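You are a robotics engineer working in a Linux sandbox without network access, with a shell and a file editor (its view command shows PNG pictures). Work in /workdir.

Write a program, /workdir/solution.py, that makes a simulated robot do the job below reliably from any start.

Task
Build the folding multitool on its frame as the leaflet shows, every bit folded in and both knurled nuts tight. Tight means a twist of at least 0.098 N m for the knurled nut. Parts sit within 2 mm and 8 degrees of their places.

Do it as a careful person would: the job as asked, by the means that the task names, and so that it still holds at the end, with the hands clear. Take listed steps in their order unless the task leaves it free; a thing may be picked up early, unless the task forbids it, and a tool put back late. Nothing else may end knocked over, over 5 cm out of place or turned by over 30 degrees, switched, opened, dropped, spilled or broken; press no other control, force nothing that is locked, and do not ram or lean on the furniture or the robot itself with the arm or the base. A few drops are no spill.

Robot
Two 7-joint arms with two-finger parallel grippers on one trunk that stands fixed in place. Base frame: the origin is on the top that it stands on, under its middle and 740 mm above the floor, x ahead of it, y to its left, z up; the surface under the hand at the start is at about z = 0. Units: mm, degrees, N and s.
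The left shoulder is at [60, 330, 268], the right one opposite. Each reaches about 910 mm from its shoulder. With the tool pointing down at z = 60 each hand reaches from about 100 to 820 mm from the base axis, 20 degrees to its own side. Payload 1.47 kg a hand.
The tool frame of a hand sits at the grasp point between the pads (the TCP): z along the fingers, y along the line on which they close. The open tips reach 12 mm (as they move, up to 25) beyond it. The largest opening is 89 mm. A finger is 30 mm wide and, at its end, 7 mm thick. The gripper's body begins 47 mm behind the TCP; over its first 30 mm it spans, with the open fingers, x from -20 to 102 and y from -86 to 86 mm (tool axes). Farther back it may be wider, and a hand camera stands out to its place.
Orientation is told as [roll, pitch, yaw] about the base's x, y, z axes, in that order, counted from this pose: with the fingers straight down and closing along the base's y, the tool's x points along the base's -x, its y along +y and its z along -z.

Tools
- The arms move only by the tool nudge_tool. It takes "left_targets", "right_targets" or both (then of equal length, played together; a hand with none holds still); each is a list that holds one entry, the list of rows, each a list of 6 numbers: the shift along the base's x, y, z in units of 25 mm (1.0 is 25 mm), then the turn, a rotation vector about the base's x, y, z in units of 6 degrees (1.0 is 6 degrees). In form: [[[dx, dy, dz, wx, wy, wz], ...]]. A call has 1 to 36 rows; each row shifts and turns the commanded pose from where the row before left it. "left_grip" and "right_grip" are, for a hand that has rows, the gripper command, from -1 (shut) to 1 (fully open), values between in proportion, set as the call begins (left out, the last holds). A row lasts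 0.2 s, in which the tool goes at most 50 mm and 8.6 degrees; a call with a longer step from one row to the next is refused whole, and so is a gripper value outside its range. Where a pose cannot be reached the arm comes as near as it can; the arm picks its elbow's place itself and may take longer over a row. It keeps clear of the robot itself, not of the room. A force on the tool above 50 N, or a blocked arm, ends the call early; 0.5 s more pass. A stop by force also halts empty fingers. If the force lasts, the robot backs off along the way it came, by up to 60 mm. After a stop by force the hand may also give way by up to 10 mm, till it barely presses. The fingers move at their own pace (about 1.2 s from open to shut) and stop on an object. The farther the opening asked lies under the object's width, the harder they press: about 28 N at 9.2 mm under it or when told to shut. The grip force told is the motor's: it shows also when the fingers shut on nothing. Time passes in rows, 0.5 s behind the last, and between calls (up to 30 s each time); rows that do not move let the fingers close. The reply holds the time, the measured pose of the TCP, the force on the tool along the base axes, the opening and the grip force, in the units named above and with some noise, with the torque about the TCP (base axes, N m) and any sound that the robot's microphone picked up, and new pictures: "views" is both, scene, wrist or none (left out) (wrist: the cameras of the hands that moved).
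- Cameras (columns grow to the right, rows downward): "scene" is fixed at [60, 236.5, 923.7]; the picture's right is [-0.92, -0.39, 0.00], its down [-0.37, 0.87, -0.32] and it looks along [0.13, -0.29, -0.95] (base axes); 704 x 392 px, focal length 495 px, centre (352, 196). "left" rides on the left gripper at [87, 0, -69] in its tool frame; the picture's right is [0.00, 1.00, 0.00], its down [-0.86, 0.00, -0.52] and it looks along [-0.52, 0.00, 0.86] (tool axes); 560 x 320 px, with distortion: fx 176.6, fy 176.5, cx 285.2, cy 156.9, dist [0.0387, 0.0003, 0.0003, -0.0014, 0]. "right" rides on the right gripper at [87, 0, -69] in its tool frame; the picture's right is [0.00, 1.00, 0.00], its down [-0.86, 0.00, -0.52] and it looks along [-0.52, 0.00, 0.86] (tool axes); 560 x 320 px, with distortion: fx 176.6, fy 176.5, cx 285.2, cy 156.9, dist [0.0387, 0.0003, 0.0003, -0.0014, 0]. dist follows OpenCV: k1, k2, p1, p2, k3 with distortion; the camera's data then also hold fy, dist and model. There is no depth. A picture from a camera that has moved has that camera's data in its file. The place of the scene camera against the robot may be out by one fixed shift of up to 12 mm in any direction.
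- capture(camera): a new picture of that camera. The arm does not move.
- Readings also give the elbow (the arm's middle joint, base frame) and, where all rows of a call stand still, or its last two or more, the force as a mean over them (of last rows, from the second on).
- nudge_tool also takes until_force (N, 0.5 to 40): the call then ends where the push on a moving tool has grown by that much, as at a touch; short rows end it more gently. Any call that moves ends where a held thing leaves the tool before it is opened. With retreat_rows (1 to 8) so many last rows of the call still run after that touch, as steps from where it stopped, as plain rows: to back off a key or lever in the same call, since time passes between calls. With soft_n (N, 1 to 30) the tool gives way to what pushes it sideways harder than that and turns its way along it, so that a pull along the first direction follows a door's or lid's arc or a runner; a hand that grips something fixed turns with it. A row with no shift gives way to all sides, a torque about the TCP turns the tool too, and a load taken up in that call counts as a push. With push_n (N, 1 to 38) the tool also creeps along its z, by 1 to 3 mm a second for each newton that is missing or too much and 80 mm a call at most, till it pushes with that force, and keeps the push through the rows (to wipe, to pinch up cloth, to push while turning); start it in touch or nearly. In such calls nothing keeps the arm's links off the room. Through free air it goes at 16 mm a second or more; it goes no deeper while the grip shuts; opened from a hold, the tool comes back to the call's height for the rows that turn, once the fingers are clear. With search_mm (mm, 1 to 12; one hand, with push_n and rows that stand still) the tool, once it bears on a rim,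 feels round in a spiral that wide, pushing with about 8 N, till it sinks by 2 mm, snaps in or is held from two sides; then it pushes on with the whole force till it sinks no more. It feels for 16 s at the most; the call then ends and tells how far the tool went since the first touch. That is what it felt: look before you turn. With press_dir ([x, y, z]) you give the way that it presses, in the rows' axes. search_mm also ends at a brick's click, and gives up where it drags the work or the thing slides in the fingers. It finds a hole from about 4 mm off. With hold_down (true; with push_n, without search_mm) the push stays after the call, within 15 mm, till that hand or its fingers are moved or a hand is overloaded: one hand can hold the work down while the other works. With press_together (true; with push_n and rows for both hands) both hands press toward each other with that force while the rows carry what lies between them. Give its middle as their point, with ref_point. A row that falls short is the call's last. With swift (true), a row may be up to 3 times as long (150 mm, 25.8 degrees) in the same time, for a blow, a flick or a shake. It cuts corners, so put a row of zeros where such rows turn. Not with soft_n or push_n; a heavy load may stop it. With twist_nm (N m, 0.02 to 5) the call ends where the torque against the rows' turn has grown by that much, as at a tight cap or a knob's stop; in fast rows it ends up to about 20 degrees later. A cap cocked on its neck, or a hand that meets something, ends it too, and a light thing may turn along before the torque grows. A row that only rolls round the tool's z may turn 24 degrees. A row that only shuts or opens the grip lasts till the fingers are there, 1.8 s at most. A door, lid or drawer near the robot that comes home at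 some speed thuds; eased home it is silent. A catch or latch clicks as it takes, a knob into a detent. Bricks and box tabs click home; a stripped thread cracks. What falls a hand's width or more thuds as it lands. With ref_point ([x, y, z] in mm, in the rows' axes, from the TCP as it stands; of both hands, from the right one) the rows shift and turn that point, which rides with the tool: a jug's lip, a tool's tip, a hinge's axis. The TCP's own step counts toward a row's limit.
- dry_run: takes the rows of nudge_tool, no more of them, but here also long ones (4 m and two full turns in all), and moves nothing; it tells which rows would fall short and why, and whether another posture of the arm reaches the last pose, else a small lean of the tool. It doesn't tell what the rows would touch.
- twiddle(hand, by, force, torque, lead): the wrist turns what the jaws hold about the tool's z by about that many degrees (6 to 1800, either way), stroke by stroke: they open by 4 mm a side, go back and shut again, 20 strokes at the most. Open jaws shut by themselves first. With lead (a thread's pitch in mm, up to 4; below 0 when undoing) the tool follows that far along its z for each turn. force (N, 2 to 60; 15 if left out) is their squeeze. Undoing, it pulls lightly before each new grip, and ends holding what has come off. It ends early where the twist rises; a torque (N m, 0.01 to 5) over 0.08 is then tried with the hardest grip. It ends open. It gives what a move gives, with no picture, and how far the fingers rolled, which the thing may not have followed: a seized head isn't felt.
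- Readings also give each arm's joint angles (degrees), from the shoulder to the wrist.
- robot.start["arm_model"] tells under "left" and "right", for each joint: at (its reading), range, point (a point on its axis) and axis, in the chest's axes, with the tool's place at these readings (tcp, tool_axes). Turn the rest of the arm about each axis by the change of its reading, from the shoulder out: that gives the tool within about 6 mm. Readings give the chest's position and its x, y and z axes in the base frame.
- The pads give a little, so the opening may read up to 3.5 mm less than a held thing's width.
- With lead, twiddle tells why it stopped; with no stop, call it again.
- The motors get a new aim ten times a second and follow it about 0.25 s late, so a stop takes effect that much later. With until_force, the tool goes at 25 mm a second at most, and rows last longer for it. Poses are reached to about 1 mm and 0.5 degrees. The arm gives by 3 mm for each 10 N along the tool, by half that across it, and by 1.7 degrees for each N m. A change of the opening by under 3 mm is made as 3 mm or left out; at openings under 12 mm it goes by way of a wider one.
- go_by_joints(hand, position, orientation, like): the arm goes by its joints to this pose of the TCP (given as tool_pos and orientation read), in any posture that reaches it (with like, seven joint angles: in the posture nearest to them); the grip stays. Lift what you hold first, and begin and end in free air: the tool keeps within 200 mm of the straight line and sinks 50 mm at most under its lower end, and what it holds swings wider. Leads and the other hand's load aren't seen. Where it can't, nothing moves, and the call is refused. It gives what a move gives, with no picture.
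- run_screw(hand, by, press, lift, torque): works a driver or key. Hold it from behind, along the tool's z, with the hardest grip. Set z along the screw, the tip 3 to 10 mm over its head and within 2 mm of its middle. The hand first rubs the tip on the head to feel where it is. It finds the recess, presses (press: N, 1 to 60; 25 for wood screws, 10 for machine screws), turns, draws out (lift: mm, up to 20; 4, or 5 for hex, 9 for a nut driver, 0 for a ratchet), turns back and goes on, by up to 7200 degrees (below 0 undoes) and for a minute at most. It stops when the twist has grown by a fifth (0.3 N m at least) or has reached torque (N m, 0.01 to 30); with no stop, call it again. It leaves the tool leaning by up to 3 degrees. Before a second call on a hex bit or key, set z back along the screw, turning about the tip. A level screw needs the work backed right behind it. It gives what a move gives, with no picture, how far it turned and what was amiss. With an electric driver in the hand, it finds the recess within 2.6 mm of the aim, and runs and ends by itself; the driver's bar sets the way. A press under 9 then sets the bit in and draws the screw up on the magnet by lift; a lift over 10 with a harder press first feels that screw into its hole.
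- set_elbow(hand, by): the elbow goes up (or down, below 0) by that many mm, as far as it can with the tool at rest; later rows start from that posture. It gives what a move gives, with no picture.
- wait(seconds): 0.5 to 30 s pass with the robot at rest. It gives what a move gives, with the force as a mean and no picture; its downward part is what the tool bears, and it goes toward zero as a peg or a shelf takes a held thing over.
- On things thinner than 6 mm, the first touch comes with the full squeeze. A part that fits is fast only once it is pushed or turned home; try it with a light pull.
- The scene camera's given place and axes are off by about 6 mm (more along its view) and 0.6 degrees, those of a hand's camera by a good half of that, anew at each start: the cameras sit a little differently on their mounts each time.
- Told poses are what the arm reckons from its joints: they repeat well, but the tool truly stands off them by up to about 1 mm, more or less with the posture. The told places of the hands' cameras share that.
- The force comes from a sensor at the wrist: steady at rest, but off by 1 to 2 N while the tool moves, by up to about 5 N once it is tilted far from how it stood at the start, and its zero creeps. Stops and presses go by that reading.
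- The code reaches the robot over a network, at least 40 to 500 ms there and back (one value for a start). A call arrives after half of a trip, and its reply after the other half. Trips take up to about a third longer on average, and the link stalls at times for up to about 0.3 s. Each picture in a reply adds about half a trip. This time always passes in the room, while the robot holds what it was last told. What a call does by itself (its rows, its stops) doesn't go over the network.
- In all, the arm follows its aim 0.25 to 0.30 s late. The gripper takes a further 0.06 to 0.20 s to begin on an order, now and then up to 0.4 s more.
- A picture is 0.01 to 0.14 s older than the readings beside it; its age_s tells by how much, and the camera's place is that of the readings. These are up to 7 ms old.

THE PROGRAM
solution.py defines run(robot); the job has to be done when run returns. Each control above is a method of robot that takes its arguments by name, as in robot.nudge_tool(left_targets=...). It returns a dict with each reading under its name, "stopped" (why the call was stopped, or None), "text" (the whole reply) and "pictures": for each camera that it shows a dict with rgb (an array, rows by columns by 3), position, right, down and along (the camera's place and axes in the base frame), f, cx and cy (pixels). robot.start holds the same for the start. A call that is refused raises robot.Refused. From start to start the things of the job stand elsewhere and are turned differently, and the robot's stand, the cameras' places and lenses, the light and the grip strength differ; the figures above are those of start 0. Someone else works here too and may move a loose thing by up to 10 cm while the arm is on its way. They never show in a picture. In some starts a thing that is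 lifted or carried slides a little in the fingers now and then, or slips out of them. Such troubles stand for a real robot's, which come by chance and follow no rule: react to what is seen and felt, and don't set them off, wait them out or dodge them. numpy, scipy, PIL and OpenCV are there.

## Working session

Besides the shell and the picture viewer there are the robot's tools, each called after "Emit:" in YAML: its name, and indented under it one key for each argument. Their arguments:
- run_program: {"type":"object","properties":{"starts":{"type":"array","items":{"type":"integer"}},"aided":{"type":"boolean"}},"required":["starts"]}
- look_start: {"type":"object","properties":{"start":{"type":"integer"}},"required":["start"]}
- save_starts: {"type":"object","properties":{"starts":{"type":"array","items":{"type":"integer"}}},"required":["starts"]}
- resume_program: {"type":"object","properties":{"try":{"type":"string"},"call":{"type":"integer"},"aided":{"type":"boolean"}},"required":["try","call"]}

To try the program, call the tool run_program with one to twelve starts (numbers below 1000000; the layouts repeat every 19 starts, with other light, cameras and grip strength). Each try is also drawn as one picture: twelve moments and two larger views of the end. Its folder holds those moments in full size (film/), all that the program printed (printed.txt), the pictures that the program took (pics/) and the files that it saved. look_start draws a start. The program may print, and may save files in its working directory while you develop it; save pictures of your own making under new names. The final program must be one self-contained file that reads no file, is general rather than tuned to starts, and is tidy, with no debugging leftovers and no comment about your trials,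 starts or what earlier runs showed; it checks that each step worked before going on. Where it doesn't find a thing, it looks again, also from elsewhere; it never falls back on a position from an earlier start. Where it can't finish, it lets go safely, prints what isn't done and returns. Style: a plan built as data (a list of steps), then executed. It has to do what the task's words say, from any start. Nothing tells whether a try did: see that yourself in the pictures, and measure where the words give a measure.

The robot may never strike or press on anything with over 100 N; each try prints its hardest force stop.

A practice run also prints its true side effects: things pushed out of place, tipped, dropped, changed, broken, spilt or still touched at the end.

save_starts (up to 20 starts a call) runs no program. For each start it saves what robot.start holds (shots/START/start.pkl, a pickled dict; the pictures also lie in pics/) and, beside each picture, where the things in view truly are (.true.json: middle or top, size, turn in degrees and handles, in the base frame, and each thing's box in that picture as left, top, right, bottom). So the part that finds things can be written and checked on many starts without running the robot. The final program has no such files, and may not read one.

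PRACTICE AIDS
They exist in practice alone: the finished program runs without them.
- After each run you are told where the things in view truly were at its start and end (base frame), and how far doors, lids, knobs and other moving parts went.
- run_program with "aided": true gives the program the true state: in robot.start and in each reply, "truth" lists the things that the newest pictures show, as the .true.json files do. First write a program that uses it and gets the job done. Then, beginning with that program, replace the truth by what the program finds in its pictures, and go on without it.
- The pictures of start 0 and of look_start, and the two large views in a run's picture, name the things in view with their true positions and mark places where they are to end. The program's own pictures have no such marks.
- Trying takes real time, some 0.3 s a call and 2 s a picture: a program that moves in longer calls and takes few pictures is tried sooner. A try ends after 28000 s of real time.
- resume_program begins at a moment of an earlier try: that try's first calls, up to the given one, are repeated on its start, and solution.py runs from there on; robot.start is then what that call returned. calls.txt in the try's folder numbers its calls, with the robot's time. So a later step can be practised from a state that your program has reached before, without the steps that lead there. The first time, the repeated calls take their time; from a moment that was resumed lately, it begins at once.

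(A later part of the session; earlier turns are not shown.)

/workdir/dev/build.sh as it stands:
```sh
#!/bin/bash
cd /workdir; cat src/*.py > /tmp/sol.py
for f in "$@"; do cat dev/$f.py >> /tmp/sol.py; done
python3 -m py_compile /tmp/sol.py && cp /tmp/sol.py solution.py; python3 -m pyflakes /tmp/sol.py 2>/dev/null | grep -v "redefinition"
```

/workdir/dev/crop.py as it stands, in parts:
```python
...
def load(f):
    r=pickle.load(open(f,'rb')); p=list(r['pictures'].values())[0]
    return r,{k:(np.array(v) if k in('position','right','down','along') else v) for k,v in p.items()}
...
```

```bash
cd /workdir && cat src/40_arm.py && sed -n 1,110p src/30_shape.py
```

```text
# ---------------------------------------------------------------- the hands

TIP = 25.2  # how far the shut finger tips reach beyond the TCP
CAMERA = np.array([-87.0, 0.0, 94.0])  # where a hand carries its camera
WIDE_OPEN = 89.0
THREAD_PITCH = 0.8
CRAMPED = 210.0  # nearer to its foot than this, an arm has to swing its elbow out
CLEAR = 76.0  # finger tips and what they hold pass over the posts at this height
ARM_FEET = {'left': np.array([60.0, 330.0, 0.0]), 'right': np.array([60.0, -330.0, 0.0])}
COLUMNS = [np.zeros(3), *ARM_FEET.values()]  # where the robot's trunk and arms stand on the table


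class Trouble(Exception):
    """A step went wrong in a way that another try may mend."""


class Dropped(Trouble):
    """The held part has left the fingers."""

    def __init__(self, kind):
        super().__init__(f'the {kind.name} slipped out of the fingers')
        self.kind = kind


class Unfolded(Trouble):
    """A bit has swung out under the plate."""


class Pose(Frame):
    """A hand's pose, at its finger tips: x points away from its camera, y is the closing line, z runs up the fingers.

    The spin is the yaw as the wrist has it, so it may lie beyond half a turn. The lean is a rotation vector.
    """

    def __init__(self, tip, spin, lean=(0.0, 0.0, 0.0)):
        self.spin, self.lean = float(spin), np.array(lean, float)
        super().__init__(tip, turn(lean) @ turn(UP * spin))

    @classmethod
    def pitched(cls, tip, spin, pitch):
        """Leaning over the finger tips, away from the camera if the pitch is above 0."""
        return cls(tip, spin, pitch * heading(spin + 90))

    def shifted(self, by):
        return Pose(self.origin + by, self.spin, self.lean)

    def at_height(self, z):
        return self.shifted(UP * (z - self.origin[2]))

    def drawn_back(self, by):
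        return self.shifted(by * self.axes[:, 2])

    def toward(self, other, share):
        pairs = (self.origin, other.origin), (self.spin, other.spin), (self.lean, other.lean)
        return Pose(*(a + (b - a) * share for a, b in pairs))


def hand_hull(gap):
    """Outermost points of a hand: finger tips, finger links, the box on its back and its camera."""
    return np.array([[x, side * y, z] for side in (-1, 1) for xs, y, z in (
        ((-15, 15), gap / 2 + 7, 0), ((-15, 15), 55 + gap / 3, 68), ((57,), 30, 105), ((-106,), 22, 80)) for x in xs])


def waypoints(poses, step, swing):
    way = list(poses[:1])
    for a, b in zip(poses, poses[1:]):
        angle = abs(b.spin - a.spin) + np.linalg.norm(b.lean - a.lean)
        count = int(np.ceil(max(np.linalg.norm(b.origin - a.origin) / step, angle / swing)))
        way += [a.toward(b, (i + 1) / count) for i in range(count)]
    return way


def rows_along(way):
    return [[*map(float, (b.outer(TIP * UP) - a.outer(TIP * UP)) / 25), *map(float, rotvec(b.axes @ a.axes.T) / 6)]
            for a, b in zip(way, way[1:])]


class Hand:
    """One arm. Rows go on from the commanded pose, the aim; the measured pose scatters round it."""

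    def __init__(self, robot, name):
        self.robot, self.name, self.side = robot, name, 1 if name == 'left' else -1
        self.mount, self.board_colour = np.zeros(6), None
        self.load = None
        self.read(robot.start)
        self.camera = self.pose.seeing(camera_frame(robot.start['pictures'][name]))

    def spin_for(self, yaw, place, wrist=0.0):
        """The spin with this yaw at which the last joint comes nearest to the given angle."""
        near = bearing(place - ARM_FEET[self.name]) + self.side * (wrist + 170)
        return near + wrap(yaw - near)

    def read(self, reply, aim=None):
        axes = Rotation.from_euler('xyz', reply[f'{self.name}_orientation'], degrees=True).as_matrix()
        hinge = np.cross(UP, axes[:, 2])
        size = np.linalg.norm(hinge)
        lean = hinge / max(size, 1e-9) * np.degrees(np.arctan2(size, axes[2, 2]))
        tcp = np.array(reply[f'{self.name}_tool_pos'], float)
        spin = self.spin_for(rotvec(turn(-lean) @ axes)[2], tcp + 250 * axes[:, 2], reply[f'{self.name}_joint angles'][6])
        self.pose = Pose(tcp - TIP * axes[:, 2], spin, lean)
        self.gap, self.joints = reply[f'{self.name}_finger_gap'], reply[f'{self.name}_joint angles']
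        self.force = np.array(reply.get(f'{self.name}_mean force', reply[f'{self.name}_wrist_force']))
        self.on_aim = aim is not None and not reply.get('stopped') and np.linalg.norm(aim.origin - self.pose.origin) < 2.5
        self.readings = self.readings + 1 if self.on_aim else 1
        self.aim = aim.toward(self.pose, 1 / min(self.readings, 6)) if self.on_aim else self.pose
        return reply.get('stopped')

    def nudge(self, way, gap=None, **options):
        if gap is not None:
            options[f'{self.name}_grip'] = float(np.clip((gap + 0.6) / 45 - 1, -1, 1))
        reply = self.robot.nudge_tool(**{f'{self.name}_targets': [rows_along([self.aim, *way])]}, **options)
        stopped = self.read(reply, None if 'push_n' in options else way[-1])
        if self.load and (self.gap < 2 or 'left the tool' in (stopped or '')):
            raise Dropped(self.load.kind)
        return stopped

    def move(self, *poses, step=40.0, gap=None, touch=None):
        """Go through the poses. With touch (N), stop at a push that hard and tell whether there was one."""
        options = {} if touch is None else {'until_force': touch}
        way = waypoints([self.aim, *poses], step, 8.0)[1:] + [poses[-1]] * (touch is None)
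        misses = 0
        while way:
            part, way = way[:28], way[28:]
            stopped = self.nudge(waypoints([self.aim, part[0]], 45.0, 8.3)[1:-1] + part, gap, **options)
            if stopped and touch is not None:
                return True
            if stopped:
                raise Trouble(f'the {self.name} arm was stopped: {stopped}')
            if not self.on_aim and touch is None:
                misses += 1
                lags = [np.linalg.norm(pose.origin - self.pose.origin) + abs(pose.spin - self.pose.spin) for pose in part]
                if misses < 4:
                    way = part[min(np.argmin(lags) + 1, len(part) - 1):] + way
                elif lags[-1] > 10:
                    raise Trouble(f'the {self.name} arm fell short of its aim')
        return False

    def close_in(self, pose, start, end, touch):
        """Come down the fingers' line from start to end short of a pose. The first stretch is repeated, making up
        for its sideways miss, till it runs true. Tells whether something was touched."""
        for _ in range(5):
            if self.move(pose.drawn_back(start), pose.drawn_back(start - 3.5), step=1.2, touch=touch):
                return True
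            miss = apart(pose.inner(self.pose.origin), 0)
            if miss < 0.4:
                break
            self.aim = self.aim.toward(self.pose, 0.6)
        if miss > 2:
            raise Trouble(f'the {self.name} arm does not get into line')
        return self.move(self.aim.drawn_back(end - pose.inner(self.aim.origin)[2]), step=1.0, touch=touch)

    def work_down(self, z, step=1.0):
        """Take the held part down its post to a height. Where it is held up, it feels round for the way on."""
        resting, stalls = self.force[2], 0
        while stalls < 4 and self.pose.origin[2] > z + 0.6:
            before = self.pose.origin[2]
            if not self.move(self.aim.at_height(z), step=step, touch=8) and self.force[2] < resting + 2.5:
                return
            stalls = stalls + 1 if self.pose.origin[2] > before - 0.4 else 0
            if stalls in (1, 3):
                self.nudge([self.aim] * 2, push_n=8, search_mm=2)

    def sideways_force(self, shift=0.0):
        self.nudge([self.aim.shifted(shift)] * 4)
        return self.force * [1, 1, 0]

    def ease(self, unloaded):
        """Shift till the held part no longer bears sideways on its post, or it would spin as the fingers open."""
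        shift = 0.0
        for _ in range(8):
            push = self.sideways_force(shift) - unloaded
            if np.linalg.norm(push) < 0.5:
                return
            shift = 0.3 * push / np.linalg.norm(push)

    def overhang(self, pose):
        """How far the hand and what it holds hang under the middle of its finger tips."""
        points = hand_hull(self.gap)
        if self.load:
            points = np.concatenate([points, self.load.body()])
        return -(points @ pose.axes[2]).min()

    def outreach(self, pose):
        return apart(pose.outer(285 * UP), ARM_FEET[self.name])

    def aloft(self, pose):
        return pose.drawn_back(max(0, CLEAR + self.overhang(pose) - pose.origin[2]) / pose.axes[2, 2])

    def way_up(self):
        """Poses that lead to the height for travelling: up the fingers' line, veering off if the robot is in the way."""
        top = self.aloft(self.aim)
        if top.origin[2] > self.aim.origin[2] + 1:
            veers = [by * heading(yaw) for by in (25, 60) for yaw in (0, 45, -45, 90, -90)]
            for share, veer in [(1, 0), *product((0.5, 0), veers)]:
                way = [self.aim.toward(top, share), top.shifted(veer)]
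                if not self.hindrance(*way):
                    return way
        return [self.aim]

    def rise(self):
        self.move(self.aim.drawn_back(6), step=3)
        self.move(*self.way_up(), step=25)

    def grip(self, gap):
        stopped = self.nudge([self.aim], gap)
        if stopped:
            raise Trouble(f'the {self.name} fingers were stopped: {stopped}')

    def twiddle(self, angle, twist):
        """Turn a nut that far, or till it resists with that twist (N m) or comes off. Tells why it stopped."""
        try:
            reply = self.robot.twiddle(hand=self.name, by=angle, force=15, torque=twist, lead=THREAD_PITCH * np.sign(angle))
        except self.robot.Refused:
            self.read(self.robot.wait(seconds=0.5))
            self.grip(24)
            return ''
        return self.read(reply) or ''

    def hindrance(self, *poses):
        """Why the arm could not go through these poses; empty if it can."""
        rows = rows_along(waypoints([self.aim, *poses], 120.0, 45.0))
        text = self.robot.dry_run(**{f'{self.name}_targets': [rows]})['text'] if rows else ''
        return '' if 'every row is in reach' in text else text

    def look(self):
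        picture = self.robot.capture(camera=self.name)['pictures'][self.name]
        corners = self.pose.outer([[-15, -self.gap / 2, 0], [-15, self.gap / 2, 0]])
        view = View(picture, self.pose.carrying(self.camera), self.mount, self.board_colour, corners)
        self.board_colour = view.board_colour
        return view

    def looking_at(self, place, yaw, z=CLEAR, back=0.0, pitch=0.0):
        """The pose with the camera straight above a place, or that far short of it."""
        tip = lifted(place, z) - ((turn([0, pitch, 0]) @ CAMERA)[0] + back) * heading(yaw)
        return Pose.pitched(tip, self.spin_for(yaw, tip), pitch)

    def change_posture(self, control, **arguments):
        try:
            self.read(control(hand=self.name, **arguments))
        except self.robot.Refused:
            pass

    def keep_elbow_up(self):
        """Left alone, the elbow wanders sideways and down, toward the walls."""
        if abs(np.sin(np.radians(self.joints[1])) * np.sin(np.radians(self.joints[2]))) > 0.28:
            self.change_posture(self.robot.set_elbow, by=300)

    def unwind_shoulder(self):
        """With the upper arm upright, turn the first and third joints against each other till the third is central."""
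        self.change_posture(self.robot.go_by_joints, position=self.pose.outer(TIP * UP).tolist(),
                            orientation=Rotation.from_matrix(self.pose.axes).as_euler('xyz', degrees=True).tolist(),
                            like=[wrap(self.joints[0] + self.joints[2]), 0.0, 0.0, *self.joints[3:]])

    def sweep(self, poses, gap=None):
        """Go through poses in free air, a stretch at a time."""
        way = waypoints([self.aim, *poses], 25.0 if self.load else 40.0, 8.0)[1:]
        count = int(np.ceil(len(way) / 12))
        for i in range(count):
            self.move(*way[i * len(way) // count:(i + 1) * len(way) // count], step=45.0, gap=gap)
            self.keep_elbow_up()


# ---------------------------------------------------------------- what the things look like

def arc(x, radius, height, start=0.0, end=360.0, z=0.0):
    """A round wall, as points on its top edge, outward normals and heights. A hole has a negative radius."""
    count = max(4, int(abs(radius) * np.radians(end - start) / 0.8))
    rays = np.array([heading(start + (end - start) * (i + 0.5) / count) for i in range(count)])
    return [x, 0, z] + abs(radius) * rays, np.sign(radius) * rays, np.full(count, float(height))


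def wall(a, b, height, z=0.0, spacing=1.0):
    """A straight wall whose outside is on the right on the way from a to b."""
    a, b = lifted(a, z), lifted(b, z)
    count = max(2, int(apart(a, b) / spacing))
    points = a + np.outer((np.arange(count) + 0.5) / count, b - a)
    return points, np.tile(np.cross(b - a, UP) / apart(a, b), (count, 1)), np.full(count, float(height))


def flanks(start, end, half, height, z=0.0, spacing=1.0):
    return wall((start, -half), (end, -half), height, z, spacing), wall((end, half), (start, half), height, z, spacing)


class Shape:
    """A thing's look, in its own frame: the origin is on its top face and x runs along it.

    The strokes (from x, to x, half width) cover the patch that has its tint; the walls make its outline.
    The period is the turn after which it looks the same, 0 if it is round. The waist, where it is gripped,
    lies that far under the top, and up is the way that has to point up when it is fitted.
    """

    def __init__(self, tint, strokes, walls, thick, period, waist=None, up=UP):
        self.tint, self.strokes, self.thick, self.period = tint, strokes, thick, period
        self.waist, self.up = waist or thick / 2, np.array(up, float)
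        self.points, self.normals, self.heights = (np.concatenate(column) for column in zip(*walls))
        self.extent = max(max(-a, b) + half for a, b, half in strokes) + 8
        self.cell = max(1.5, self.extent / 25)
        self.cells = int(self.extent / self.cell)
        points = disc(self.extent, 1.5 * self.cell)
        inside, *sides = self.stencil(points)
        self.inside, self.around = points[inside], points[np.any(sides, 0)]

    def stencil(self, points):
        """Which points lie on the tinted patch, and which just beyond each of its ends and sides."""
        x, y = points[..., 0], points[..., 1]
        beyond = np.min([np.hypot(x - x.clip(a, b), y) - half for a, b, half in self.strokes], 0)
        band = (beyond > 3) & (beyond < 8)
        past = x - x.clip(self.strokes[0][0], self.strokes[-1][1])
        return beyond < 0, *(band & side for side in (past > abs(y), -past > abs(y), y >= abs(past), -y >= abs(past)))

    def contour(self, frame, view):
        """Points and tangents of the outline in a view: of a wall that faces the camera, its foot."""
        facing = ((frame.inner(view.camera.origin) - self.points) * self.normals).sum(1) > 0
        points = self.points - np.outer(facing * self.heights, UP)
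        return frame.outer(points), np.cross(UP, self.normals) @ frame.axes.T

    def merit(self, frame, views, shifts=np.zeros((1, 3))):
        """How well outline and tint suit the views, from 0 to 1, for each shift. Glare may hide the tint in a view."""
        outlines, tints = [], []
        for view in views:
            points, tangents = self.contour(frame, view)
            pixels, normals = view.edges(points + shifts[:, None], tangents)
            outlines.append(view.mean(view.agreement(pixels, normals), pixels))
            patches = (view.project(frame.outer(patch) + shifts[:, None]) for patch in (self.inside, self.around))
            inside, around = (view.mean(sample(view.tinted(self.tint), pixels), pixels) for pixels in patches)
            tints.append(inside - around)
        return (2 * np.mean(outlines, 0) + np.max(tints, 0)) / 3

    def search(self, frames, shifts, views):
        """The best of all frames, each with each shift."""
        merits = np.array([self.merit(frame, views, shifts) for frame in frames])
        frame, shift = np.unravel_index(merits.argmax(), merits.shape)
        return Frame(frames[frame].origin + shifts[shift], frames[frame].axes)

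    def fit(self, frame, views, free=(0, 1, 5)):
        """The frame, changed in the free ones of its three shifts and three turns, that suits the edges best."""
        free = list(free)
        local = [(view, frame.inner(points), tangents @ frame.axes)
                 for view in views for points, tangents in [self.contour(frame, view)]]

        def placed(values):
            by = np.zeros(6)
            by[free] = values
            return frame.moved(by)

        def contours(values):
            trial = placed(values)
            return [(view, trial.outer(points), tangents @ trial.axes.T) for view, points, tangents in local]

        return placed(adjust(contours, np.zeros(len(free)), np.array([3, 3, 3, 10, 10, 10.0])[free]))

    @cached_property
    def templates(self):
        """The stencil on a grid, for every tenth degree of yaw: the yaws and weights (yaw, region, cell)."""
        near = self.cell * np.arange(-self.cells, self.cells + 1)
        yaws = np.arange(0, max(self.period, 1), 10)
        masks = np.float32([self.stencil(lattice(near, near).reshape(-1, 3) @ turn(UP * yaw)) for yaw in yaws])
        return yaws, masks / masks.sum(2, keepdims=True)

    def spot(self, view, centre, reach, allowed=None):
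        """The places round the centre, at its height, where the tint has this shape: (score, frame), best first."""
        span = np.arange(-reach - self.extent, reach + self.extent, self.cell)
        grid = centre + lattice(span, span)
        pixels = view.project(grid)
        valid = view.shows(pixels)
        if allowed:
            valid[valid] = allowed(grid[valid])
        plan = sample(view.tinted(self.tint), pixels) * valid
        size = self.strokes[0][2] / self.cell
        blobs = cv2.GaussianBlur(plan, (0, 0), 0.7 * size) - cv2.GaussianBlur(plan, (0, 0), 1.8 * size)
```

```bash
cd /workdir && sed -n 195,250p src/30_shape.py; cat dev/debug.py; ls dev; ls runs | tail -30
```

```text
SPACER_ON_ITS_SIDE = Roller(SPACER.tint, [(-2.5, 6), (2.5, 6)])


def nut_shape(frames, views):
    """How a nut lies, from the best frame for each shape. Only its cap is even, and on its side it is not round from above."""
    face, dips = frames[NUT_UPSIDE_DOWN], []
    for view in views:
        ring, core = (sample(view.contrast, view.project(face.outer(points))) for points in (arc(0, 4.4, 0)[0], disc(2, 0.5)))
        dips.append(np.median(ring) - core.min())
    shape, least = (NUT, 0.62) if max(dips) < 0.17 else (NUT_UPSIDE_DOWN, 0.68)
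    return shape if shape.merit(frames[shape], views[:1])[0] > least else NUT_ON_ITS_SIDE


def protrusion(view, holder, edge, z):
    """How far something at the height z stands out beyond one long edge of the plate, where only wood should show."""
    strip = holder.outer(lattice(np.arange(-36, 36.1, 0.5), edge * np.arange(5, 14.6, 0.25)) + (z - HOLDER_TOP) * UP)
    colours = np.log(sample(cv2.GaussianBlur(view.rgb, (0, 0), 0.5), view.project(strip)) + 6)
    chroma = colours - colours.mean(2, keepdims=True)
    wood = median_filter(chroma[:, -8:].mean(1), (81, 1), mode='mirror')[:, None]
    bare = ramp(np.linalg.norm(chroma - wood, axis=2) / np.linalg.norm(wood, axis=2), 0.75, 0.4)
    widths = median_filter(0.25 * bare.sum(1), 9, mode='mirror')
    return max(abs(widths[6:] - widths[:-6]).max(), (np.percentile(widths, 60) - widths.min()) / 2)


def calibrate(views, holder):
    """The correction of a hand camera's told place, and the holder's frame, from several views of the holder."""
    marks = lattice((-60, -30, 0, 30, 60), (-20, 20)).reshape(-1, 3)
    shifts = np.concatenate([disc(24, 1.5) + UP * rise for rise in (-12, -6, 0, 6, 12)])
    seen = []
    for view in views:
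        frame = HOLDER.fit(HOLDER.search([holder], shifts, [view]), [view], (0, 1, 2, 5))
        pixels = view.project(frame.outer(marks))
        seen.append((marks[view.shows(pixels)], pixels[view.shows(pixels)]))
    spread = np.array([3, 3, 3, 0.5, 0.5, 0.5, 20, 20, 20])

    def placed(values):
        for view in views:
            view.camera = view.told.moved(values[:6])
        return holder.moved([*values[6:8], 0, 0, 0, values[8]])

    def misses(values):
        frame = placed(values)
        parts = [(view.project(frame.outer(points)) - pixels).ravel() for view, (points, pixels) in zip(views, seen)]
        return np.concatenate(parts + [0.3 * values / spread])

    def contours(values):
        frame = placed(values)
        return [(view, *HOLDER.contour(frame, view)) for view in views]

    values = least_squares(misses, np.zeros(9), loss='soft_l1').x
    values = least_squares(misses, values, loss='cauchy').x
    values = adjust(contours, values, 10 * spread, (1.5, 1.0, 1.0))
    return values[:6], placed(values)


# ======================= practice-only tracing
import pickle, time, traceback
LOG = open('log.txt', 'w')
np.set_printoptions(precision=2, suppress=True, linewidth=200)
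STATE = {'n': 0, 'reply': {}, 'truth': [], 'calls': 0}
def log(*a): print(*a, file=LOG, flush=True)
def hook(owner, name):
    def deco(f):
        old = getattr(owner, name) if not isinstance(owner, dict) else owner[name]
        new = lambda *a, **k: f(old, *a, **k)
        new.__name__ = name
        owner.__setitem__(name, new) if isinstance(owner, dict) else setattr(owner, name, new)
    return deco
def fr(f): return '%s y%.1f t%.1f' % (f.origin, f.yaw, f.tilt)
def true_near(name, p):
    c = [t for t in STATE['truth'] if name.split()[0] in t['name']]
    if not c: return ''
    t = min(c, key=lambda t: apart(t['centre'], p)); return 'TRUE %s y%s t%s' % (t['centre'], t['yaw'], t['tilt'])
def held_truth(h):
    c = [t for t in STATE['truth'] if h.load.kind.name.split()[0] in t['name']]
    if not c: return ''
    mid = h.load.frame.outer([26.5 * ('bit' in h.load.kind.name), 0, -h.load.shape.thick / 2])
    t = min(c, key=lambda t: apart(t['centre'], h.pose.outer(mid))); return 'TRUEDIFF %s t%s' % ((h.pose.inner(t['centre']) - mid).round(1), t['tilt'])
@hook(Job, 'feel_height')
def _(old, j, *a):
    z = old(j, *a); log('FELT', z); return z
@hook(Hand, 'read')
def _(old, h, reply, aim=None):
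    st = old(h, reply, aim); n = h.name; STATE['reply'] = reply
    snd = [x for x in reply.get('text', '').split('\n') if 'sound' in x or 'hear' in x or 'rolled' in x]
    log('   ', n[0], 't%.0f' % reply['t'], h.pose.origin.round(1), '%.1f' % h.pose.spin, h.pose.lean[:2].round(1), 'F', reply[n + '_wrist_force'], 'M', reply[n + '_moment'], 'g', h.gap, reply[n + '_grip_force'], 'E', [round(x) for x in reply[n + '_elbow']], 'J', [round(x) for x in reply[n + '_joint angles']], (st or '')[:90], *snd)
    return st
@hook(Hand, 'hindrance')
def _(old, h, *poses):
    text = old(h, *poses)
    if text: log('  NOREACH', h.name, len(poses), poses[-1].origin.round(), round(poses[-1].spin), poses[-1].lean.round(), text[:260].replace('\n', ' '))
    return text
@hook(Hand, 'look')
def _(old, h):
    cap = h.robot.capture; got = {}
    class R:
        def capture(self, **k): got.update(cap(**k)); return got
    robot, h.robot = h.robot, R()
    try: v = old(h)
    finally: h.robot = robot
    STATE['n'] += 1; v.n = STATE['n']; STATE['truth'] = got.get('truth', [])
    b = STATE['job'].bench
    pickle.dump(dict(picture=got['pictures'][h.name], told=(v.told.origin, v.told.axes), mount=h.mount, colour=h.board_colour, pose=(h.pose.origin, h.pose.spin, h.pose.lean), gap=h.gap, truth=STATE['truth'], hand=h.name,
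                     holder=b.holder and (b.holder.origin, b.holder.yaw), load=h.load and (h.load.kind.name, h.load.frame.origin, h.load.frame.axes)), open('v%03d.pkl' % v.n, 'wb'))
    log('  view', v.n)
    return v
@hook(Job, '__init__')
def _(old, j, robot): STATE['job'] = j; old(j, robot)
@hook(Job, 'calibrate_camera')
def _(old, j, h): old(j, h); log('CAL', h.name, h.mount, fr(j.bench.holder))
@hook(Bench, 'take_stock')
def _(old, b, views, kinds):
    old(b, views, kinds); log('STOCK', [(t.kind.name[:4], round(float(t.score), 2), *map(int, t.frame.origin[:2])) for t in b.loose if t.kind in kinds])
@hook(Bench, 'measure')
def _(old, b, thing, views):
    ok = old(b, thing, views); log('MEAS', thing.kind.name, thing.kind.shapes.index(thing.shape), ok, '%.2f' % thing.score, fr(thing.frame), [v.n for v in views], true_near(thing.kind.name, thing.frame.origin)); return ok
@hook(Job, 'choose_grasp')
def _(old, j, *a):
    g = old(j, *a); log('GRASP', g.hand.name, g.pose.origin, '%.0f lean %.0f' % (g.pose.spin, g.pose.lean @ heading(g.pose.spin + 90)), 'gap', g.gap, 'cost %.1f' % g.cost, g.proper); return g
@hook(Job, 'sight_post')
def _(old, j, h, side, yaw):
    p, v = old(j, h, side, yaw); log('POST', side, p, 'off', (p - j.bench.post(side))[:2], 'merit %.2f' % POST.merit(Frame.level(p, 0), [v])[0], v.n); return p, v
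@hook(Job, 'lower_onto_post')
def _(old, j, h, *a):
    p = old(j, h, *a); log('ON', h.load.kind.name, 'miss', h.pose.origin - p[0].origin); return p
@hook(Job, 'let_go')
def _(old, j, h):
    h.load and log('LETGO', h.load.kind.name, 'foot %.1f' % h.pose.carrying(h.load.frame).outer(-h.load.shape.thick * UP)[2], 'F', STATE['reply'][h.name + '_wrist_force']); old(j, h)
@hook(Job, 'check_seat')
def _(old, j, h, v):
    e = h.pose.carrying(h.load.frame); f0 = h.load.frame
    try: s = old(j, h, v)
    except Trouble: log('SEAT slid', v.n, held_truth(h)); raise
    log('SEAT', h.load.kind.name, f0.origin, 'diff', h.pose.inner(s.origin) - f0.origin, 'yaw %.1f' % e.seeing(s).yaw, 'merit %.2f' % h.load.shape.merit(s, [v])[0], v.n, held_truth(h)); return s
@hook(Hand, 'nudge')
def _(old, h, way, gap=None, **o):
    st = old(h, way, gap, **o)
    if 'push_n' in o: log('SEARCH', st, [x for x in STATE['reply']['text'].split('\n') if not x.startswith(('left_', 'right_', 'chest', 't:'))][:3])
    return st
@hook(Hand, 'ease')
def _(old, h, u):
    t = STATE['reply']['t']; old(h, u); log('EASE', (h.force - u)[:2], 'dt %.0f' % (STATE['reply']['t'] - t), 'left_mean force' in STATE['reply'])
@hook(Job, 'sight_bit')
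def _(old, j, h, shape, folded):
    s = old(j, h, shape, folded); log('SKEW %.1f' % wrap(s.yaw - folded.yaw), 't%.0f' % s.tilt, STATE['n'], true_near([c for c in BITS if BITS[c] is shape][0], s.origin)); return s
def dump_state(job, index):
    b = job.bench
    S = dict(t=STATE['reply'].get('t'), index=index, active=job.active and job.active.name,
             hands=[(h.name, h.mount, h.board_colour, (h.camera.origin, h.camera.axes), (h.aim.origin, h.aim.spin, h.aim.lean), h.gap) for h in job.hands],
             holder=b.holder and (b.holder.origin, b.holder.axes), top=b.stack_top, pegs=b.pegs, missing={k.name: n for k, n in b.missing.items()},
             nuts={s: (h.name, p) for s, (h, p) in job.nuts.items()},
             loose=[(t.kind.name, t.frame.origin, t.frame.axes, t.score, t.kind.shapes.index(t.shape)) for t in b.loose])
    pickle.dump(S, open('state%02d.pkl' % index, 'wb'))
@hook(globals(), 'carry_out')
def _(old, job, step):
    STATE['index'] = STATE.get('index', -1) + 1; dump_state(job, STATE['index']); return old(job, step)
@hook(globals(), 'attempt')
def _(old, job, action, *a):
    log('==', action.__name__, *a)
    t = old(job, action, *a)
    if t is not None: log('TROUBLE', t)
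    return t
@hook(globals(), 'run')
def _(old, robot):
    try: old(robot)
    except Exception: log(traceback.format_exc()); print(traceback.format_exc()[-700:])
@hook(Hand, 'unwind_shoulder')
def _(old, h):
    a = list(h.joints); old(h); log('UNWIND', h.name, np.round(a), np.round(h.joints))
def bits_truth(T): return ' '.join('%s%d' % (t['name'][0], round((t['yaw'] + 180) % 180 - 90)) for t in T if 'bit' in t['name'])
@hook(globals(), 'protrusion')
def _(old, *a):
    p = old(*a); log('PROT %.2f' % p, a[2], STATE['n'], bits_truth(STATE['truth'])); return p
@hook(Hand, 'way_up')
def _(old, h):
    w = old(h)
    if apart(w[-1].origin, h.aloft(h.aim).origin) > 1 or w[-1].origin[2] < h.aloft(h.aim).origin[2] - 1.1: log('VEER', [p.origin.round() for p in w])
    return w
arm0.py
base0.py
base1.py
build.sh
cal.pkl
cal2.pkl
crop.py
debug.py
ed.py
exp1.py
exp10.py
exp11.py
exp12.py
exp2.py
exp3.py
exp30.py
exp4.py
exp5.py
exp6.py
exp7.py
exp8.py
exp9.py
leaf.py
lib.py
nonut.py
nutonly.py
nuts.sh
plan.py
poses.sh
resume.py
resumed.py
sheet.py
show.sh
t_a.py
t_bias.py
t_cal.py
t_cal2.py
t_cal3.py
t_cal4.py
t_cal5.py
t_col.py
t_dim.py
t_elbow.py
t_find.py
t_joint.py
t_meas.py
t_nut.py
t_nut2.py
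t_nutpic.py
t_out.py
t_post.py
t_skew.py
t_stack.py
t_strip.py
t_strip2.py
t_strip3.py
t_tw.py
t_yaw.py
t_yaw2.py
032_start30
032_start31
032_start32
032_start34
032_start35
032_start36
033_start30
034_start38
034_start39
034_start40
034_start41
034_start42
034_start43
034_start47
034_start52
034_start53
034_start55
034_start56
034_start87
035_start38
036_start38
037_start38
038_start57
038_start59
038_start60
038_start62
038_start64
038_start66
038_start70
038_start75
```

```bash
cd /workdir && sed -n 128,196p src/30_shape.py; sed -n 1,75p src/50_bench.py; cat dev/t_yaw2.py
```

```text
    def __init__(self, tint, profile):
        self.profile = np.array(profile, float)
        (start, radius), end = profile[0], profile[-1][0]
        walls = [*flanks(start, end, radius, radius, -radius), *flanks(start, end, 0.1, 0)]
        super().__init__(tint, [((start + end) / 2,) * 2 + (0.8 * radius,)], walls, 2 * radius, 360, up=(1, 0, 0))

    def contour(self, frame, view):
        eye = frame.inner(view.camera.origin) + self.waist * UP
        toward, axis = eye * [0, 1, 1] / np.linalg.norm(eye[1:]), np.array([1.0, 0.0, 0.0])
        across = np.cross(axis, toward)
        points, tangents = [], []
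        for (x, radius), outward in ((self.profile[0], -1), (self.profile[-1], 1)):
            facing = outward * (eye[0] - x) > 0
            for angle in np.radians(np.arange(-84, 270 if facing else 90, 12)):
                points.append(x * axis + radius * (np.cos(angle) * toward + np.sin(angle) * across))
                tangents.append(np.cos(angle) * across - np.sin(angle) * toward)
        for a, b, side in ((a, b, side) for a, b in zip(self.profile, self.profile[1:]) for side in (-1, 1)):
            for x, radius in np.linspace(a, b, int(2 * (b[0] - a[0])))[1:-1]:
                points.append(x * axis + side * radius * across)
                tangents.append((b[0] - a[0]) * axis + side * (b[1] - a[1]) * across)
        return frame.outer(np.array(points) - self.waist * UP), np.array(tangents) @ frame.axes.T


def adjust(contours, start, spread, reaches=(2.0, 1.5, 1.0, 1.0)):
    """Fit parameters so that contours(parameters), a list of (view, points, tangents), lie on the pictures' edges."""
    values = np.array(start, float)
    for reach in reaches:
        marks = []
        for view, points, tangents in contours(values):
            pixels, normals = view.edges(points, tangents)
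            marks.append((normals, *view.snap(pixels, normals, reach)))

        def misses(trial):
            parts = [((view.project(points) - found) * normals).sum(1).clip(-9, 9) * trust
                     for (view, points, _), (normals, found, trust) in zip(contours(trial), marks)]
            return np.concatenate(parts + [0.3 * (trial - start) / spread])

        values = least_squares(misses, values, loss='soft_l1', f_scale=0.2 * reach, max_nfev=8).x
    return values


def bit_shape(tint):
    walls = [arc(0, 6.9, 5, 35, 325), arc(0, -2.7, 0), *flanks(8, 21, 3.3, 5), wall((22, -3), (22, 3), 0),
             *flanks(25, 59, 1.7, 0, -2.5, 2)]
    return Shape(tint, [(0, 0, 7), (0, 19, 3.3)], walls, 5.0, 360)


BOARD_TOP, PEG_TOP, HOLDER_TOP, POST_TOP = 9.0, 21.0, 29.0, 65.0
POST_OFFSET = 37.0
BEVEL = 1.4  # the holder's outline shows this far under its top
BOARD_SIDES = (-280.0, 280.0), (-160.0, 110.0)  # in the holder's frame: x to the left, y toward the robot

HOLDER = Shape(wooden, [(-42, 42, 20)],
               [*flanks(-58.4, 58.4, 19.85, 0, -BEVEL, 2), wall((59.9, -18.3), (59.9, 18.3), 0, -BEVEL),
                wall((-59.9, 18.3), (-59.9, -18.3), 0, -BEVEL)], 20.0, 180)
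POST = Shape(steely, [(0, 0, 2)], [arc(0, 1.6, 0), arc(0, 2.5, 0, z=-0.9)], 36.0, 0)
BITS = {'blue': bit_shape(coloured(221, 25, 0.35)), 'green': bit_shape(coloured(135, 28, 0.38)),
        'red': bit_shape(coloured(0, 12, 0.4)), 'purple': bit_shape(coloured(277, 25, 0.28)),
        'orange': bit_shape(coloured(21, 9, 0.58))}
SPACER = Shape(coloured(42, 11, 0.5), [(0, 0, 6)], [arc(0, 6, 5), arc(0, -2.7, 0)], 5.0, 0)
PLATE = Shape(blackish, [(-37, 37, 8)],
              [*flanks(-37, 37, 7.6, 3, spacing=2), arc(37, 7.6, 3, -90, 90), arc(-37, 7.6, 3, 90, 270),
               arc(37, -2.7, 0), arc(-37, -2.7, 0)], 4.0, 180)
NUT = Shape(steely, [(0, 0, 7)], [arc(0, 5.2, 0), arc(0, 7.9, 6.8, z=-3.7)], 10.5, 0, 7.1)
NUT_UPSIDE_DOWN = Shape(steely, [(0, 0, 7)], [arc(0, 7.9, 0), arc(0, -2.4, 0)], 10.5, 0, 3.4, -UP)
NUT_ON_ITS_SIDE = Roller(steely, [(-4.6, 7.9), (4.6, 7.9), (5.9, 5.2)])
SPACER_ON_ITS_SIDE = Roller(SPACER.tint, [(-2.5, 6), (2.5, 6)])



# ---------------------------------------------------------------- what stands where

class Kind:
    """A kind of part: its shapes (the right way up first), where the fingers may take it and how wide it is there
    (the proper place first), and the pegs (place, radius) that it rests on at first."""

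    def __init__(self, name, shapes, holds, pegs, count=1):
        self.name, self.shapes, self.holds, self.pegs, self.count = name, shapes, holds, pegs, count
        self.shape = shapes[0]


KINDS = {kind.name: kind for kind in [
    *(Kind(f'{colour} bit', [shape], [(0, 14), (23, 7), (42, 4), (53, 4)], [(0, 4.5), (48, 9)]) for colour, shape in BITS.items()),
    Kind('spacer', [SPACER, SPACER_ON_ITS_SIDE], [(0, 12)], [(0, 4.5)], 5),
    Kind('plate', [PLATE], [(0, 16), (25, 16), (-25, 16), (40, 16), (-40, 16)], [(-37, 4.5), (37, 4.5)]),
    Kind('nut', [NUT, NUT_UPSIDE_DOWN, NUT_ON_ITS_SIDE], [(0, 16)], [], 2)]}


class Thing:
    """A part with its frame: in the room if it lies loose, in the hand if it is held."""

    def __init__(self, kind, frame, score=1.0, shape=None):
        self.kind, self.frame, self.score, self.shape = kind, frame, score, shape or kind.shape

    def body(self):
        """Points round its top and its foot."""
        points = self.shape.points
        return self.frame.outer(np.concatenate([points, points * [1, 1, 0] - self.shape.thick * UP]))


def clearance(points, gap, width):
    """How far the nearest of the points (in a hand's frame) stays from the hand as its fingers shut from gap to width."""
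    x, y, z = points[:, 0], abs(points[:, 1]), points[:, 2]
    outside = gap / 2 + np.interp(z, [0, 8, 14, 38, 68], [7.5, 7.5, 12, 12, 52])
    fingers = np.max([abs(x) - 15, y - outside, width / 2 - y, -5 * z], 0)
    body = np.max([x - np.interp(z, [68, 100], [20, 60]), -22 - x, y - 90, 62 - z], 0)
    camera = np.max([x, -110 - x, y - 30, 72 - z], 0)
    return float(np.min([fingers, body, camera], initial=99))


class Bench:
    """The holder, the board under it, the leaflet behind the board, the loose parts and the empty pegs."""

    def __init__(self):
        self.holder = None
        self.stack_top = HOLDER_TOP
        self.loose = []
        self.pegs = np.zeros((0, 3))
        self.missing = {kind: kind.count for kind in KINDS.values()}

    def post(self, side):
        return self.holder.outer([side * POST_OFFSET, 0, POST_TOP - HOLDER_TOP])

    def ground(self, points):
        """The height of the table, the board or the holder at these places."""
        local = self.holder.inner(points)
        over_board = np.all([(low < local[..., i]) & (local[..., i] < high) for i, (low, high) in enumerate(BOARD_SIDES)], 0)
        return np.where((abs(local[..., :2]) < (60, 20)).all(-1), HOLDER_TOP, BOARD_TOP * over_board)

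    def room(self, points):
        """How far points are from the leaflet, which leans back behind the board, and from the side walls."""
        leaflet = self.holder.inner(points)[..., 1] - BOARD_SIDES[1][0] + 18 + 0.5 * points[..., 2]
        return np.minimum(leaflet, 630 - abs(points[..., 1]))

    def admits(self, pose, gap):
        hull = pose.outer(hand_hull(gap))
        return apart(hull[:, None], COLUMNS).min() > 48 and (self.holder is None or self.room(hull).min() > 0)

    def unhidden(self, view, kind):
        """A test of the places where a loose part could show: not behind the robot or the work, not on the leaflet."""
        eye = view.camera.origin

        def allowed(points):
import sys,glob,pickle,re
for d in sorted(glob.glob('/workdir/runs/'+sys.argv[1])):
    ph=None; P={}; search=0
    for l in open(d+'/log.txt'):
        if l.startswith('== thread plate') and ph is None: ph='pre'
        if l.startswith('SEARCH') and ph=='pre': search+=1
        if l.startswith('== start_nut 1'): ph='plate'
        if l.startswith('== start_nut -1'): ph='nutL'
        if l.startswith('  view') and ph:
            n=int(l.split()[1]); T=pickle.load(open(f'{d}/v{n:03d}.pkl','rb'))['truth']
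            y={t['name'][0]:round((t['yaw']+180)%180-90) for t in T if 'bit' in t['name']}
            P.setdefault(ph,{}).update(y)
    if 'plate' in P: print(d[14:].ljust(12),'S' if search else ' ',' | '.join(' '.join('%3s'%P.get(p,{}).get(k,'.') for k in 'bgrpo') for p in ('pre','plate','nutL')))
```

```bash
cd /workdir && ls runs/034_start38 | grep -v '^v[0-9]' | grep -v state; python3 dev/t_yaw2.py '03[024]_*'; cat dev/t_yaw.py; cat dev/resume.py
```

```text
calls.txt
film
film.png
log.txt
pics
printed.txt
solution.py
032_start23      1   0   1   0   1 |   1   0   1   0   1 |   2   0   2   0   2
032_start25      0   0   0   0   0 |   0  -1   0   0   0 |   0   0   0   0   0
032_start26      1   1   1   0   1 |   1   1   1   0   1 |   1   1   1  -2   1
032_start27     -1   0   0   0  -1 |   0   1   0   1   0 |   0   0   0  -3   0
032_start28      0   0   0   0   0 |   0   1   0   1   0 |   0   1   0   1   0
032_start29  S  -2   1  -1   1  -1 |  -2   1  -1   1  -1 |  -2   1   0   1   0
032_start30      0   0   0  -1   0 |   0  -1   0  -1   0 |   1  -4   2  -4   2
032_start31      0   0   0   0   0 |   0   0   0   0   0 |   0   0   0   0   0
032_start32  S   0  -1  -1  -1  -1 |  -1  -1  -1  -1  -1 |   1   0   0   0   0
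032_start34  S   0   0   0   0   0 |   0   0   0   0   0 |   1   0   1   0   1
032_start35      1   1   1   1   1 |   1   1   1   1   1 |   0   1   0   1   0
032_start36      1   1   1   1   1 |   1   1   1   1   1 |   1   1   0   1   1
034_start38      0   0   0   0   0 |   0   0   0   0   0 |  -1   3  -1   6 -16
034_start39      0   0   0   0   0 |   0   0   0   0   0 |   1   1   1   1   1
034_start40      1   1   1   1   1 |   1   1   1   1   1 |   0   0   0   0   0
034_start41  S   0   0   0   0   0 |   1   0   1   0   1 |   0   0   0   0   0
034_start42  S   1   1   1   1   1 |   1   1   1   1   2 |   0   1   0   1   0
034_start43      0   0   0   0   0 |   0   0   0   0   0 |   1   0   1   0   1
034_start47  S   0   0   0   0   1 |  -1   0  -1   0 -26 |   .   .   .   .   .
034_start52  S   0   0   0   0   0 |   0   0   0   0   0 |   1   0   0   0   0
034_start53  S   1   0   1   0   1 |   0  -1   0  -1   0 |   1  -1   1  -1   1
034_start55      0   1   1   1   1 |   0   1   1   1   1 |   0  -1   0  -3   2
034_start56      1   1   1   1  -1 |   1   1   1   1  -1 |   1   2   1   2  -1
034_start87     -1  -1  -1  -1   1 |   0   0   0   0   1 |   0  -1  -1  -1   1
import sys,glob,pickle,re
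for d in sorted(glob.glob('/workdir/runs/'+sys.argv[1])):
    step=''; rows=[]; on=False
    for l in open(d+'/log.txt'):
        if l.startswith('=='):
            step=l[3:].strip()[:14]; on=on or 'straighten orange' in l
        if l.startswith('  view') and on:
            n=int(l.split()[1]); T=pickle.load(open(f'{d}/v{n:03d}.pkl','rb'))['truth']
            y={t['name'][0]:round((t['yaw']+180)%180-90) for t in T if 'bit' in t['name']}
            s=' '.join(f'{k}{v}' for k,v in y.items())
            if y and (not rows or rows[-1][1]!=s): rows.append((f'{n}:{step}',s))
    worst=max([abs(int(x)) for r in rows for x in re.findall(r'-?\d+',r[1])] or [0])
    print(d[14:],'worst',worst)
    if worst>=int(sys.argv[2]):
        for r in rows: print('     ',*r)
import sys,pickle,base64,subprocess
run,index=sys.argv[1],int(sys.argv[2]); f=f'/workdir/runs/{run}/state{index:02d}.pkl'
S=pickle.load(open(f,'rb'))
calls=[l.split() for l in open(f'/workdir/runs/{run}/calls.txt') if l[0].isdigit()]
n=min(calls,key=lambda c:abs(float(c[1])-S['t'])+0.01*(c[3] in('dry_run','capture')))
open('/workdir/dev/resumed.py','w').write(f"""
import base64
SAVED = pickle.loads(base64.b64decode({base64.b64encode(pickle.dumps(S))!r}))
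def restore(robot):
    job = Job.__new__(Job); job.robot, job.bench, job.hands = robot, Bench(), []; STATE['job'] = job; b = job.bench
    for name, mount, colour, cam, aim, gap in SAVED['hands']:
        h = Hand.__new__(Hand); h.robot, h.name, h.side, h.mount, h.board_colour, h.load = robot, name, 1 if name == 'left' else -1, mount, colour, None
        h.camera, h.aim, h.pose, h.gap, h.readings, h.on_aim = Frame(*cam), Pose(*aim), Pose(*aim), gap, 1, True; h.joints = [0] * 7; h.force = np.zeros(3); job.hands.append(h)
    job.planned, job.failed, job.bad_places = None, [], []
    job.active = next((h for h in job.hands if h.name == SAVED['active']), None)
    b.holder, b.stack_top, b.pegs = Frame(*SAVED['holder']), SAVED['top'], SAVED['pegs']
    b.missing = {{KINDS[k]: n for k, n in SAVED['missing'].items()}}
    b.loose = [Thing(KINDS[k], Frame(o, a), s, KINDS[k].shapes[i]) for k, o, a, s, i in SAVED['loose']]
    job.nuts = {{s: (next(h for h in job.hands if h.name == n), p) for s, (n, p) in SAVED.get('nuts', {{}}).items()}}
    STATE['index'] = SAVED['index'] - 1
    return job
def run(robot):
    job = restore(robot)
    try:
        for step in make_plan()[SAVED['index']:]:
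            if carry_out(job, step): print('FAILED', step.words); break
    except Exception: log(traceback.format_exc()); print(traceback.format_exc()[-500:])
""")
subprocess.run(['/workdir/dev/build.sh','debug','resumed',*sys.argv[3:]]); print('call',n)
```

```bash
cd /workdir && ls start0 start0/pics shots | head -40; python3 - <<'E'
import json,glob
f=sorted(glob.glob('/workdir/shots/0/pics/*scene*.true.json'))
print(f)
T=json.load(open(f[0]))
for t in (T if isinstance(T,list) else T.get('things',T)):
    print(t)
E
```

```text
shots:
0
1
10
11
12
13
14
15
16
17
18
2
3
30
4
49
5
6
68
7
8
9

start0:
pics

start0/pics:
000_left.json
000_left.png
000_right.json
000_right.png
000_scene.json
000_scene.png
['/workdir/shots/0/pics/000_scene.true.json']
{'name': 'blue hex bit', 'centre': [305.0, 214.0, 24.0], 'size': [67.0, 14.0, 5.0], 'yaw': -90.0, 'tilt': 0, 'foot_top_z': [21.0, 26.0], 'box': [225, 275, 246, 311]}
{'name': 'green star bit', 'centre': [250.0, 113.0, 24.0], 'size': [67.0, 14.0, 5.0], 'yaw': -90.0, 'tilt': 0, 'foot_top_z': [21.0, 26.0], 'box': [277, 238, 296, 271]}
{'name': 'red hex bit', 'centre': [195.0, 213.0, 24.0], 'size': [67.0, 14.0, 5.0], 'yaw': -90.0, 'tilt': 0, 'foot_top_z': [21.0, 26.0], 'box': [281, 300, 300, 336]}
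{'name': 'brass spacer', 'centre': [195.0, -205.0, 24.0], 'size': [12.0, 12.0, 5.0], 'yaw': -90.0, 'tilt': 0, 'foot_top_z': [21.0, 26.0], 'box': [376, 119, 382, 126]}
{'name': 'purple cross bit', 'centre': [360.0, 114.0, 24.0], 'size': [67.0, 14.0, 5.0], 'yaw': -90.0, 'tilt': 0, 'foot_top_z': [21.0, 26.0], 'box': [224, 216, 243, 248]}
{'name': 'brass spacer', 'centre': [243.0, -115.0, 24.0], 'size': [12.0, 12.0, 5.0], 'yaw': -90.0, 'tilt': 0, 'foot_top_z': [21.0, 26.0], 'box': [337, 148, 343, 155]}
{'name': 'orange hex bit', 'centre': [250.0, 213.0, 24.0], 'size': [67.0, 14.0, 5.0], 'yaw': -90.0, 'tilt': 0, 'foot_top_z': [21.0, 26.0], 'box': [253, 288, 272, 323]}
{'name': 'brass spacer', 'centre': [243.0, -160.0, 24.0], 'size': [12.0, 12.0, 5.0], 'yaw': -90.0, 'tilt': 0, 'foot_top_z': [21.0, 26.0], 'box': [346, 129, 352, 136]}
{'name': 'black side plate', 'centre': [355.0, -165.0, 23.0], 'size': [90.0, 16.0, 4.0], 'yaw': -90.0, 'tilt': 0, 'foot_top_z': [21.0, 25.0], 'box': [288, 93, 311, 130]}
{'name': 'knurled nut', 'centre': [119.0, 100.0, 5.0], 'size': [16.0, 16.0, 10.0], 'yaw': -78.0, 'tilt': 0, 'foot_top_z': [0.0, 11.0], 'box': [351, 273, 359, 281]}
{'name': 'knurled nut', 'centre': [406.0, -182.0, 14.0], 'size': [16.0, 16.0, 10.0], 'yaw': -155.0, 'tilt': 0, 'foot_top_z': [9.0, 20.0], 'box': [277, 94, 285, 103]}
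{'name': 'multitool leaflet', 'centre': [551.0, -18.0, 133.0], 'size': [420.0, 193.0, 265.0], 'yaw': -92.0, 'tilt': 0, 'foot_top_z': [0.0, 265.0], 'box': [75, 0, 272, 252]}
{'name': 'multitool frame', 'centre': [260.0, -5.0, 45.0], 'size': [90.0, 16.0, 40.0], 'yaw': -90.0, 'tilt': 0, 'foot_top_z': [25.0, 65.0], 'box': [296, 171, 321, 217]}
{'name': 'multitool job board', 'centre': [285.0, -5.0, 14.0], 'size': [560.0, 270.0, 29.0], 'yaw': -90.0, 'tilt': 0, 'foot_top_z': [0.0, 29.0], 'box': [168, 59, 413, 361]}
```

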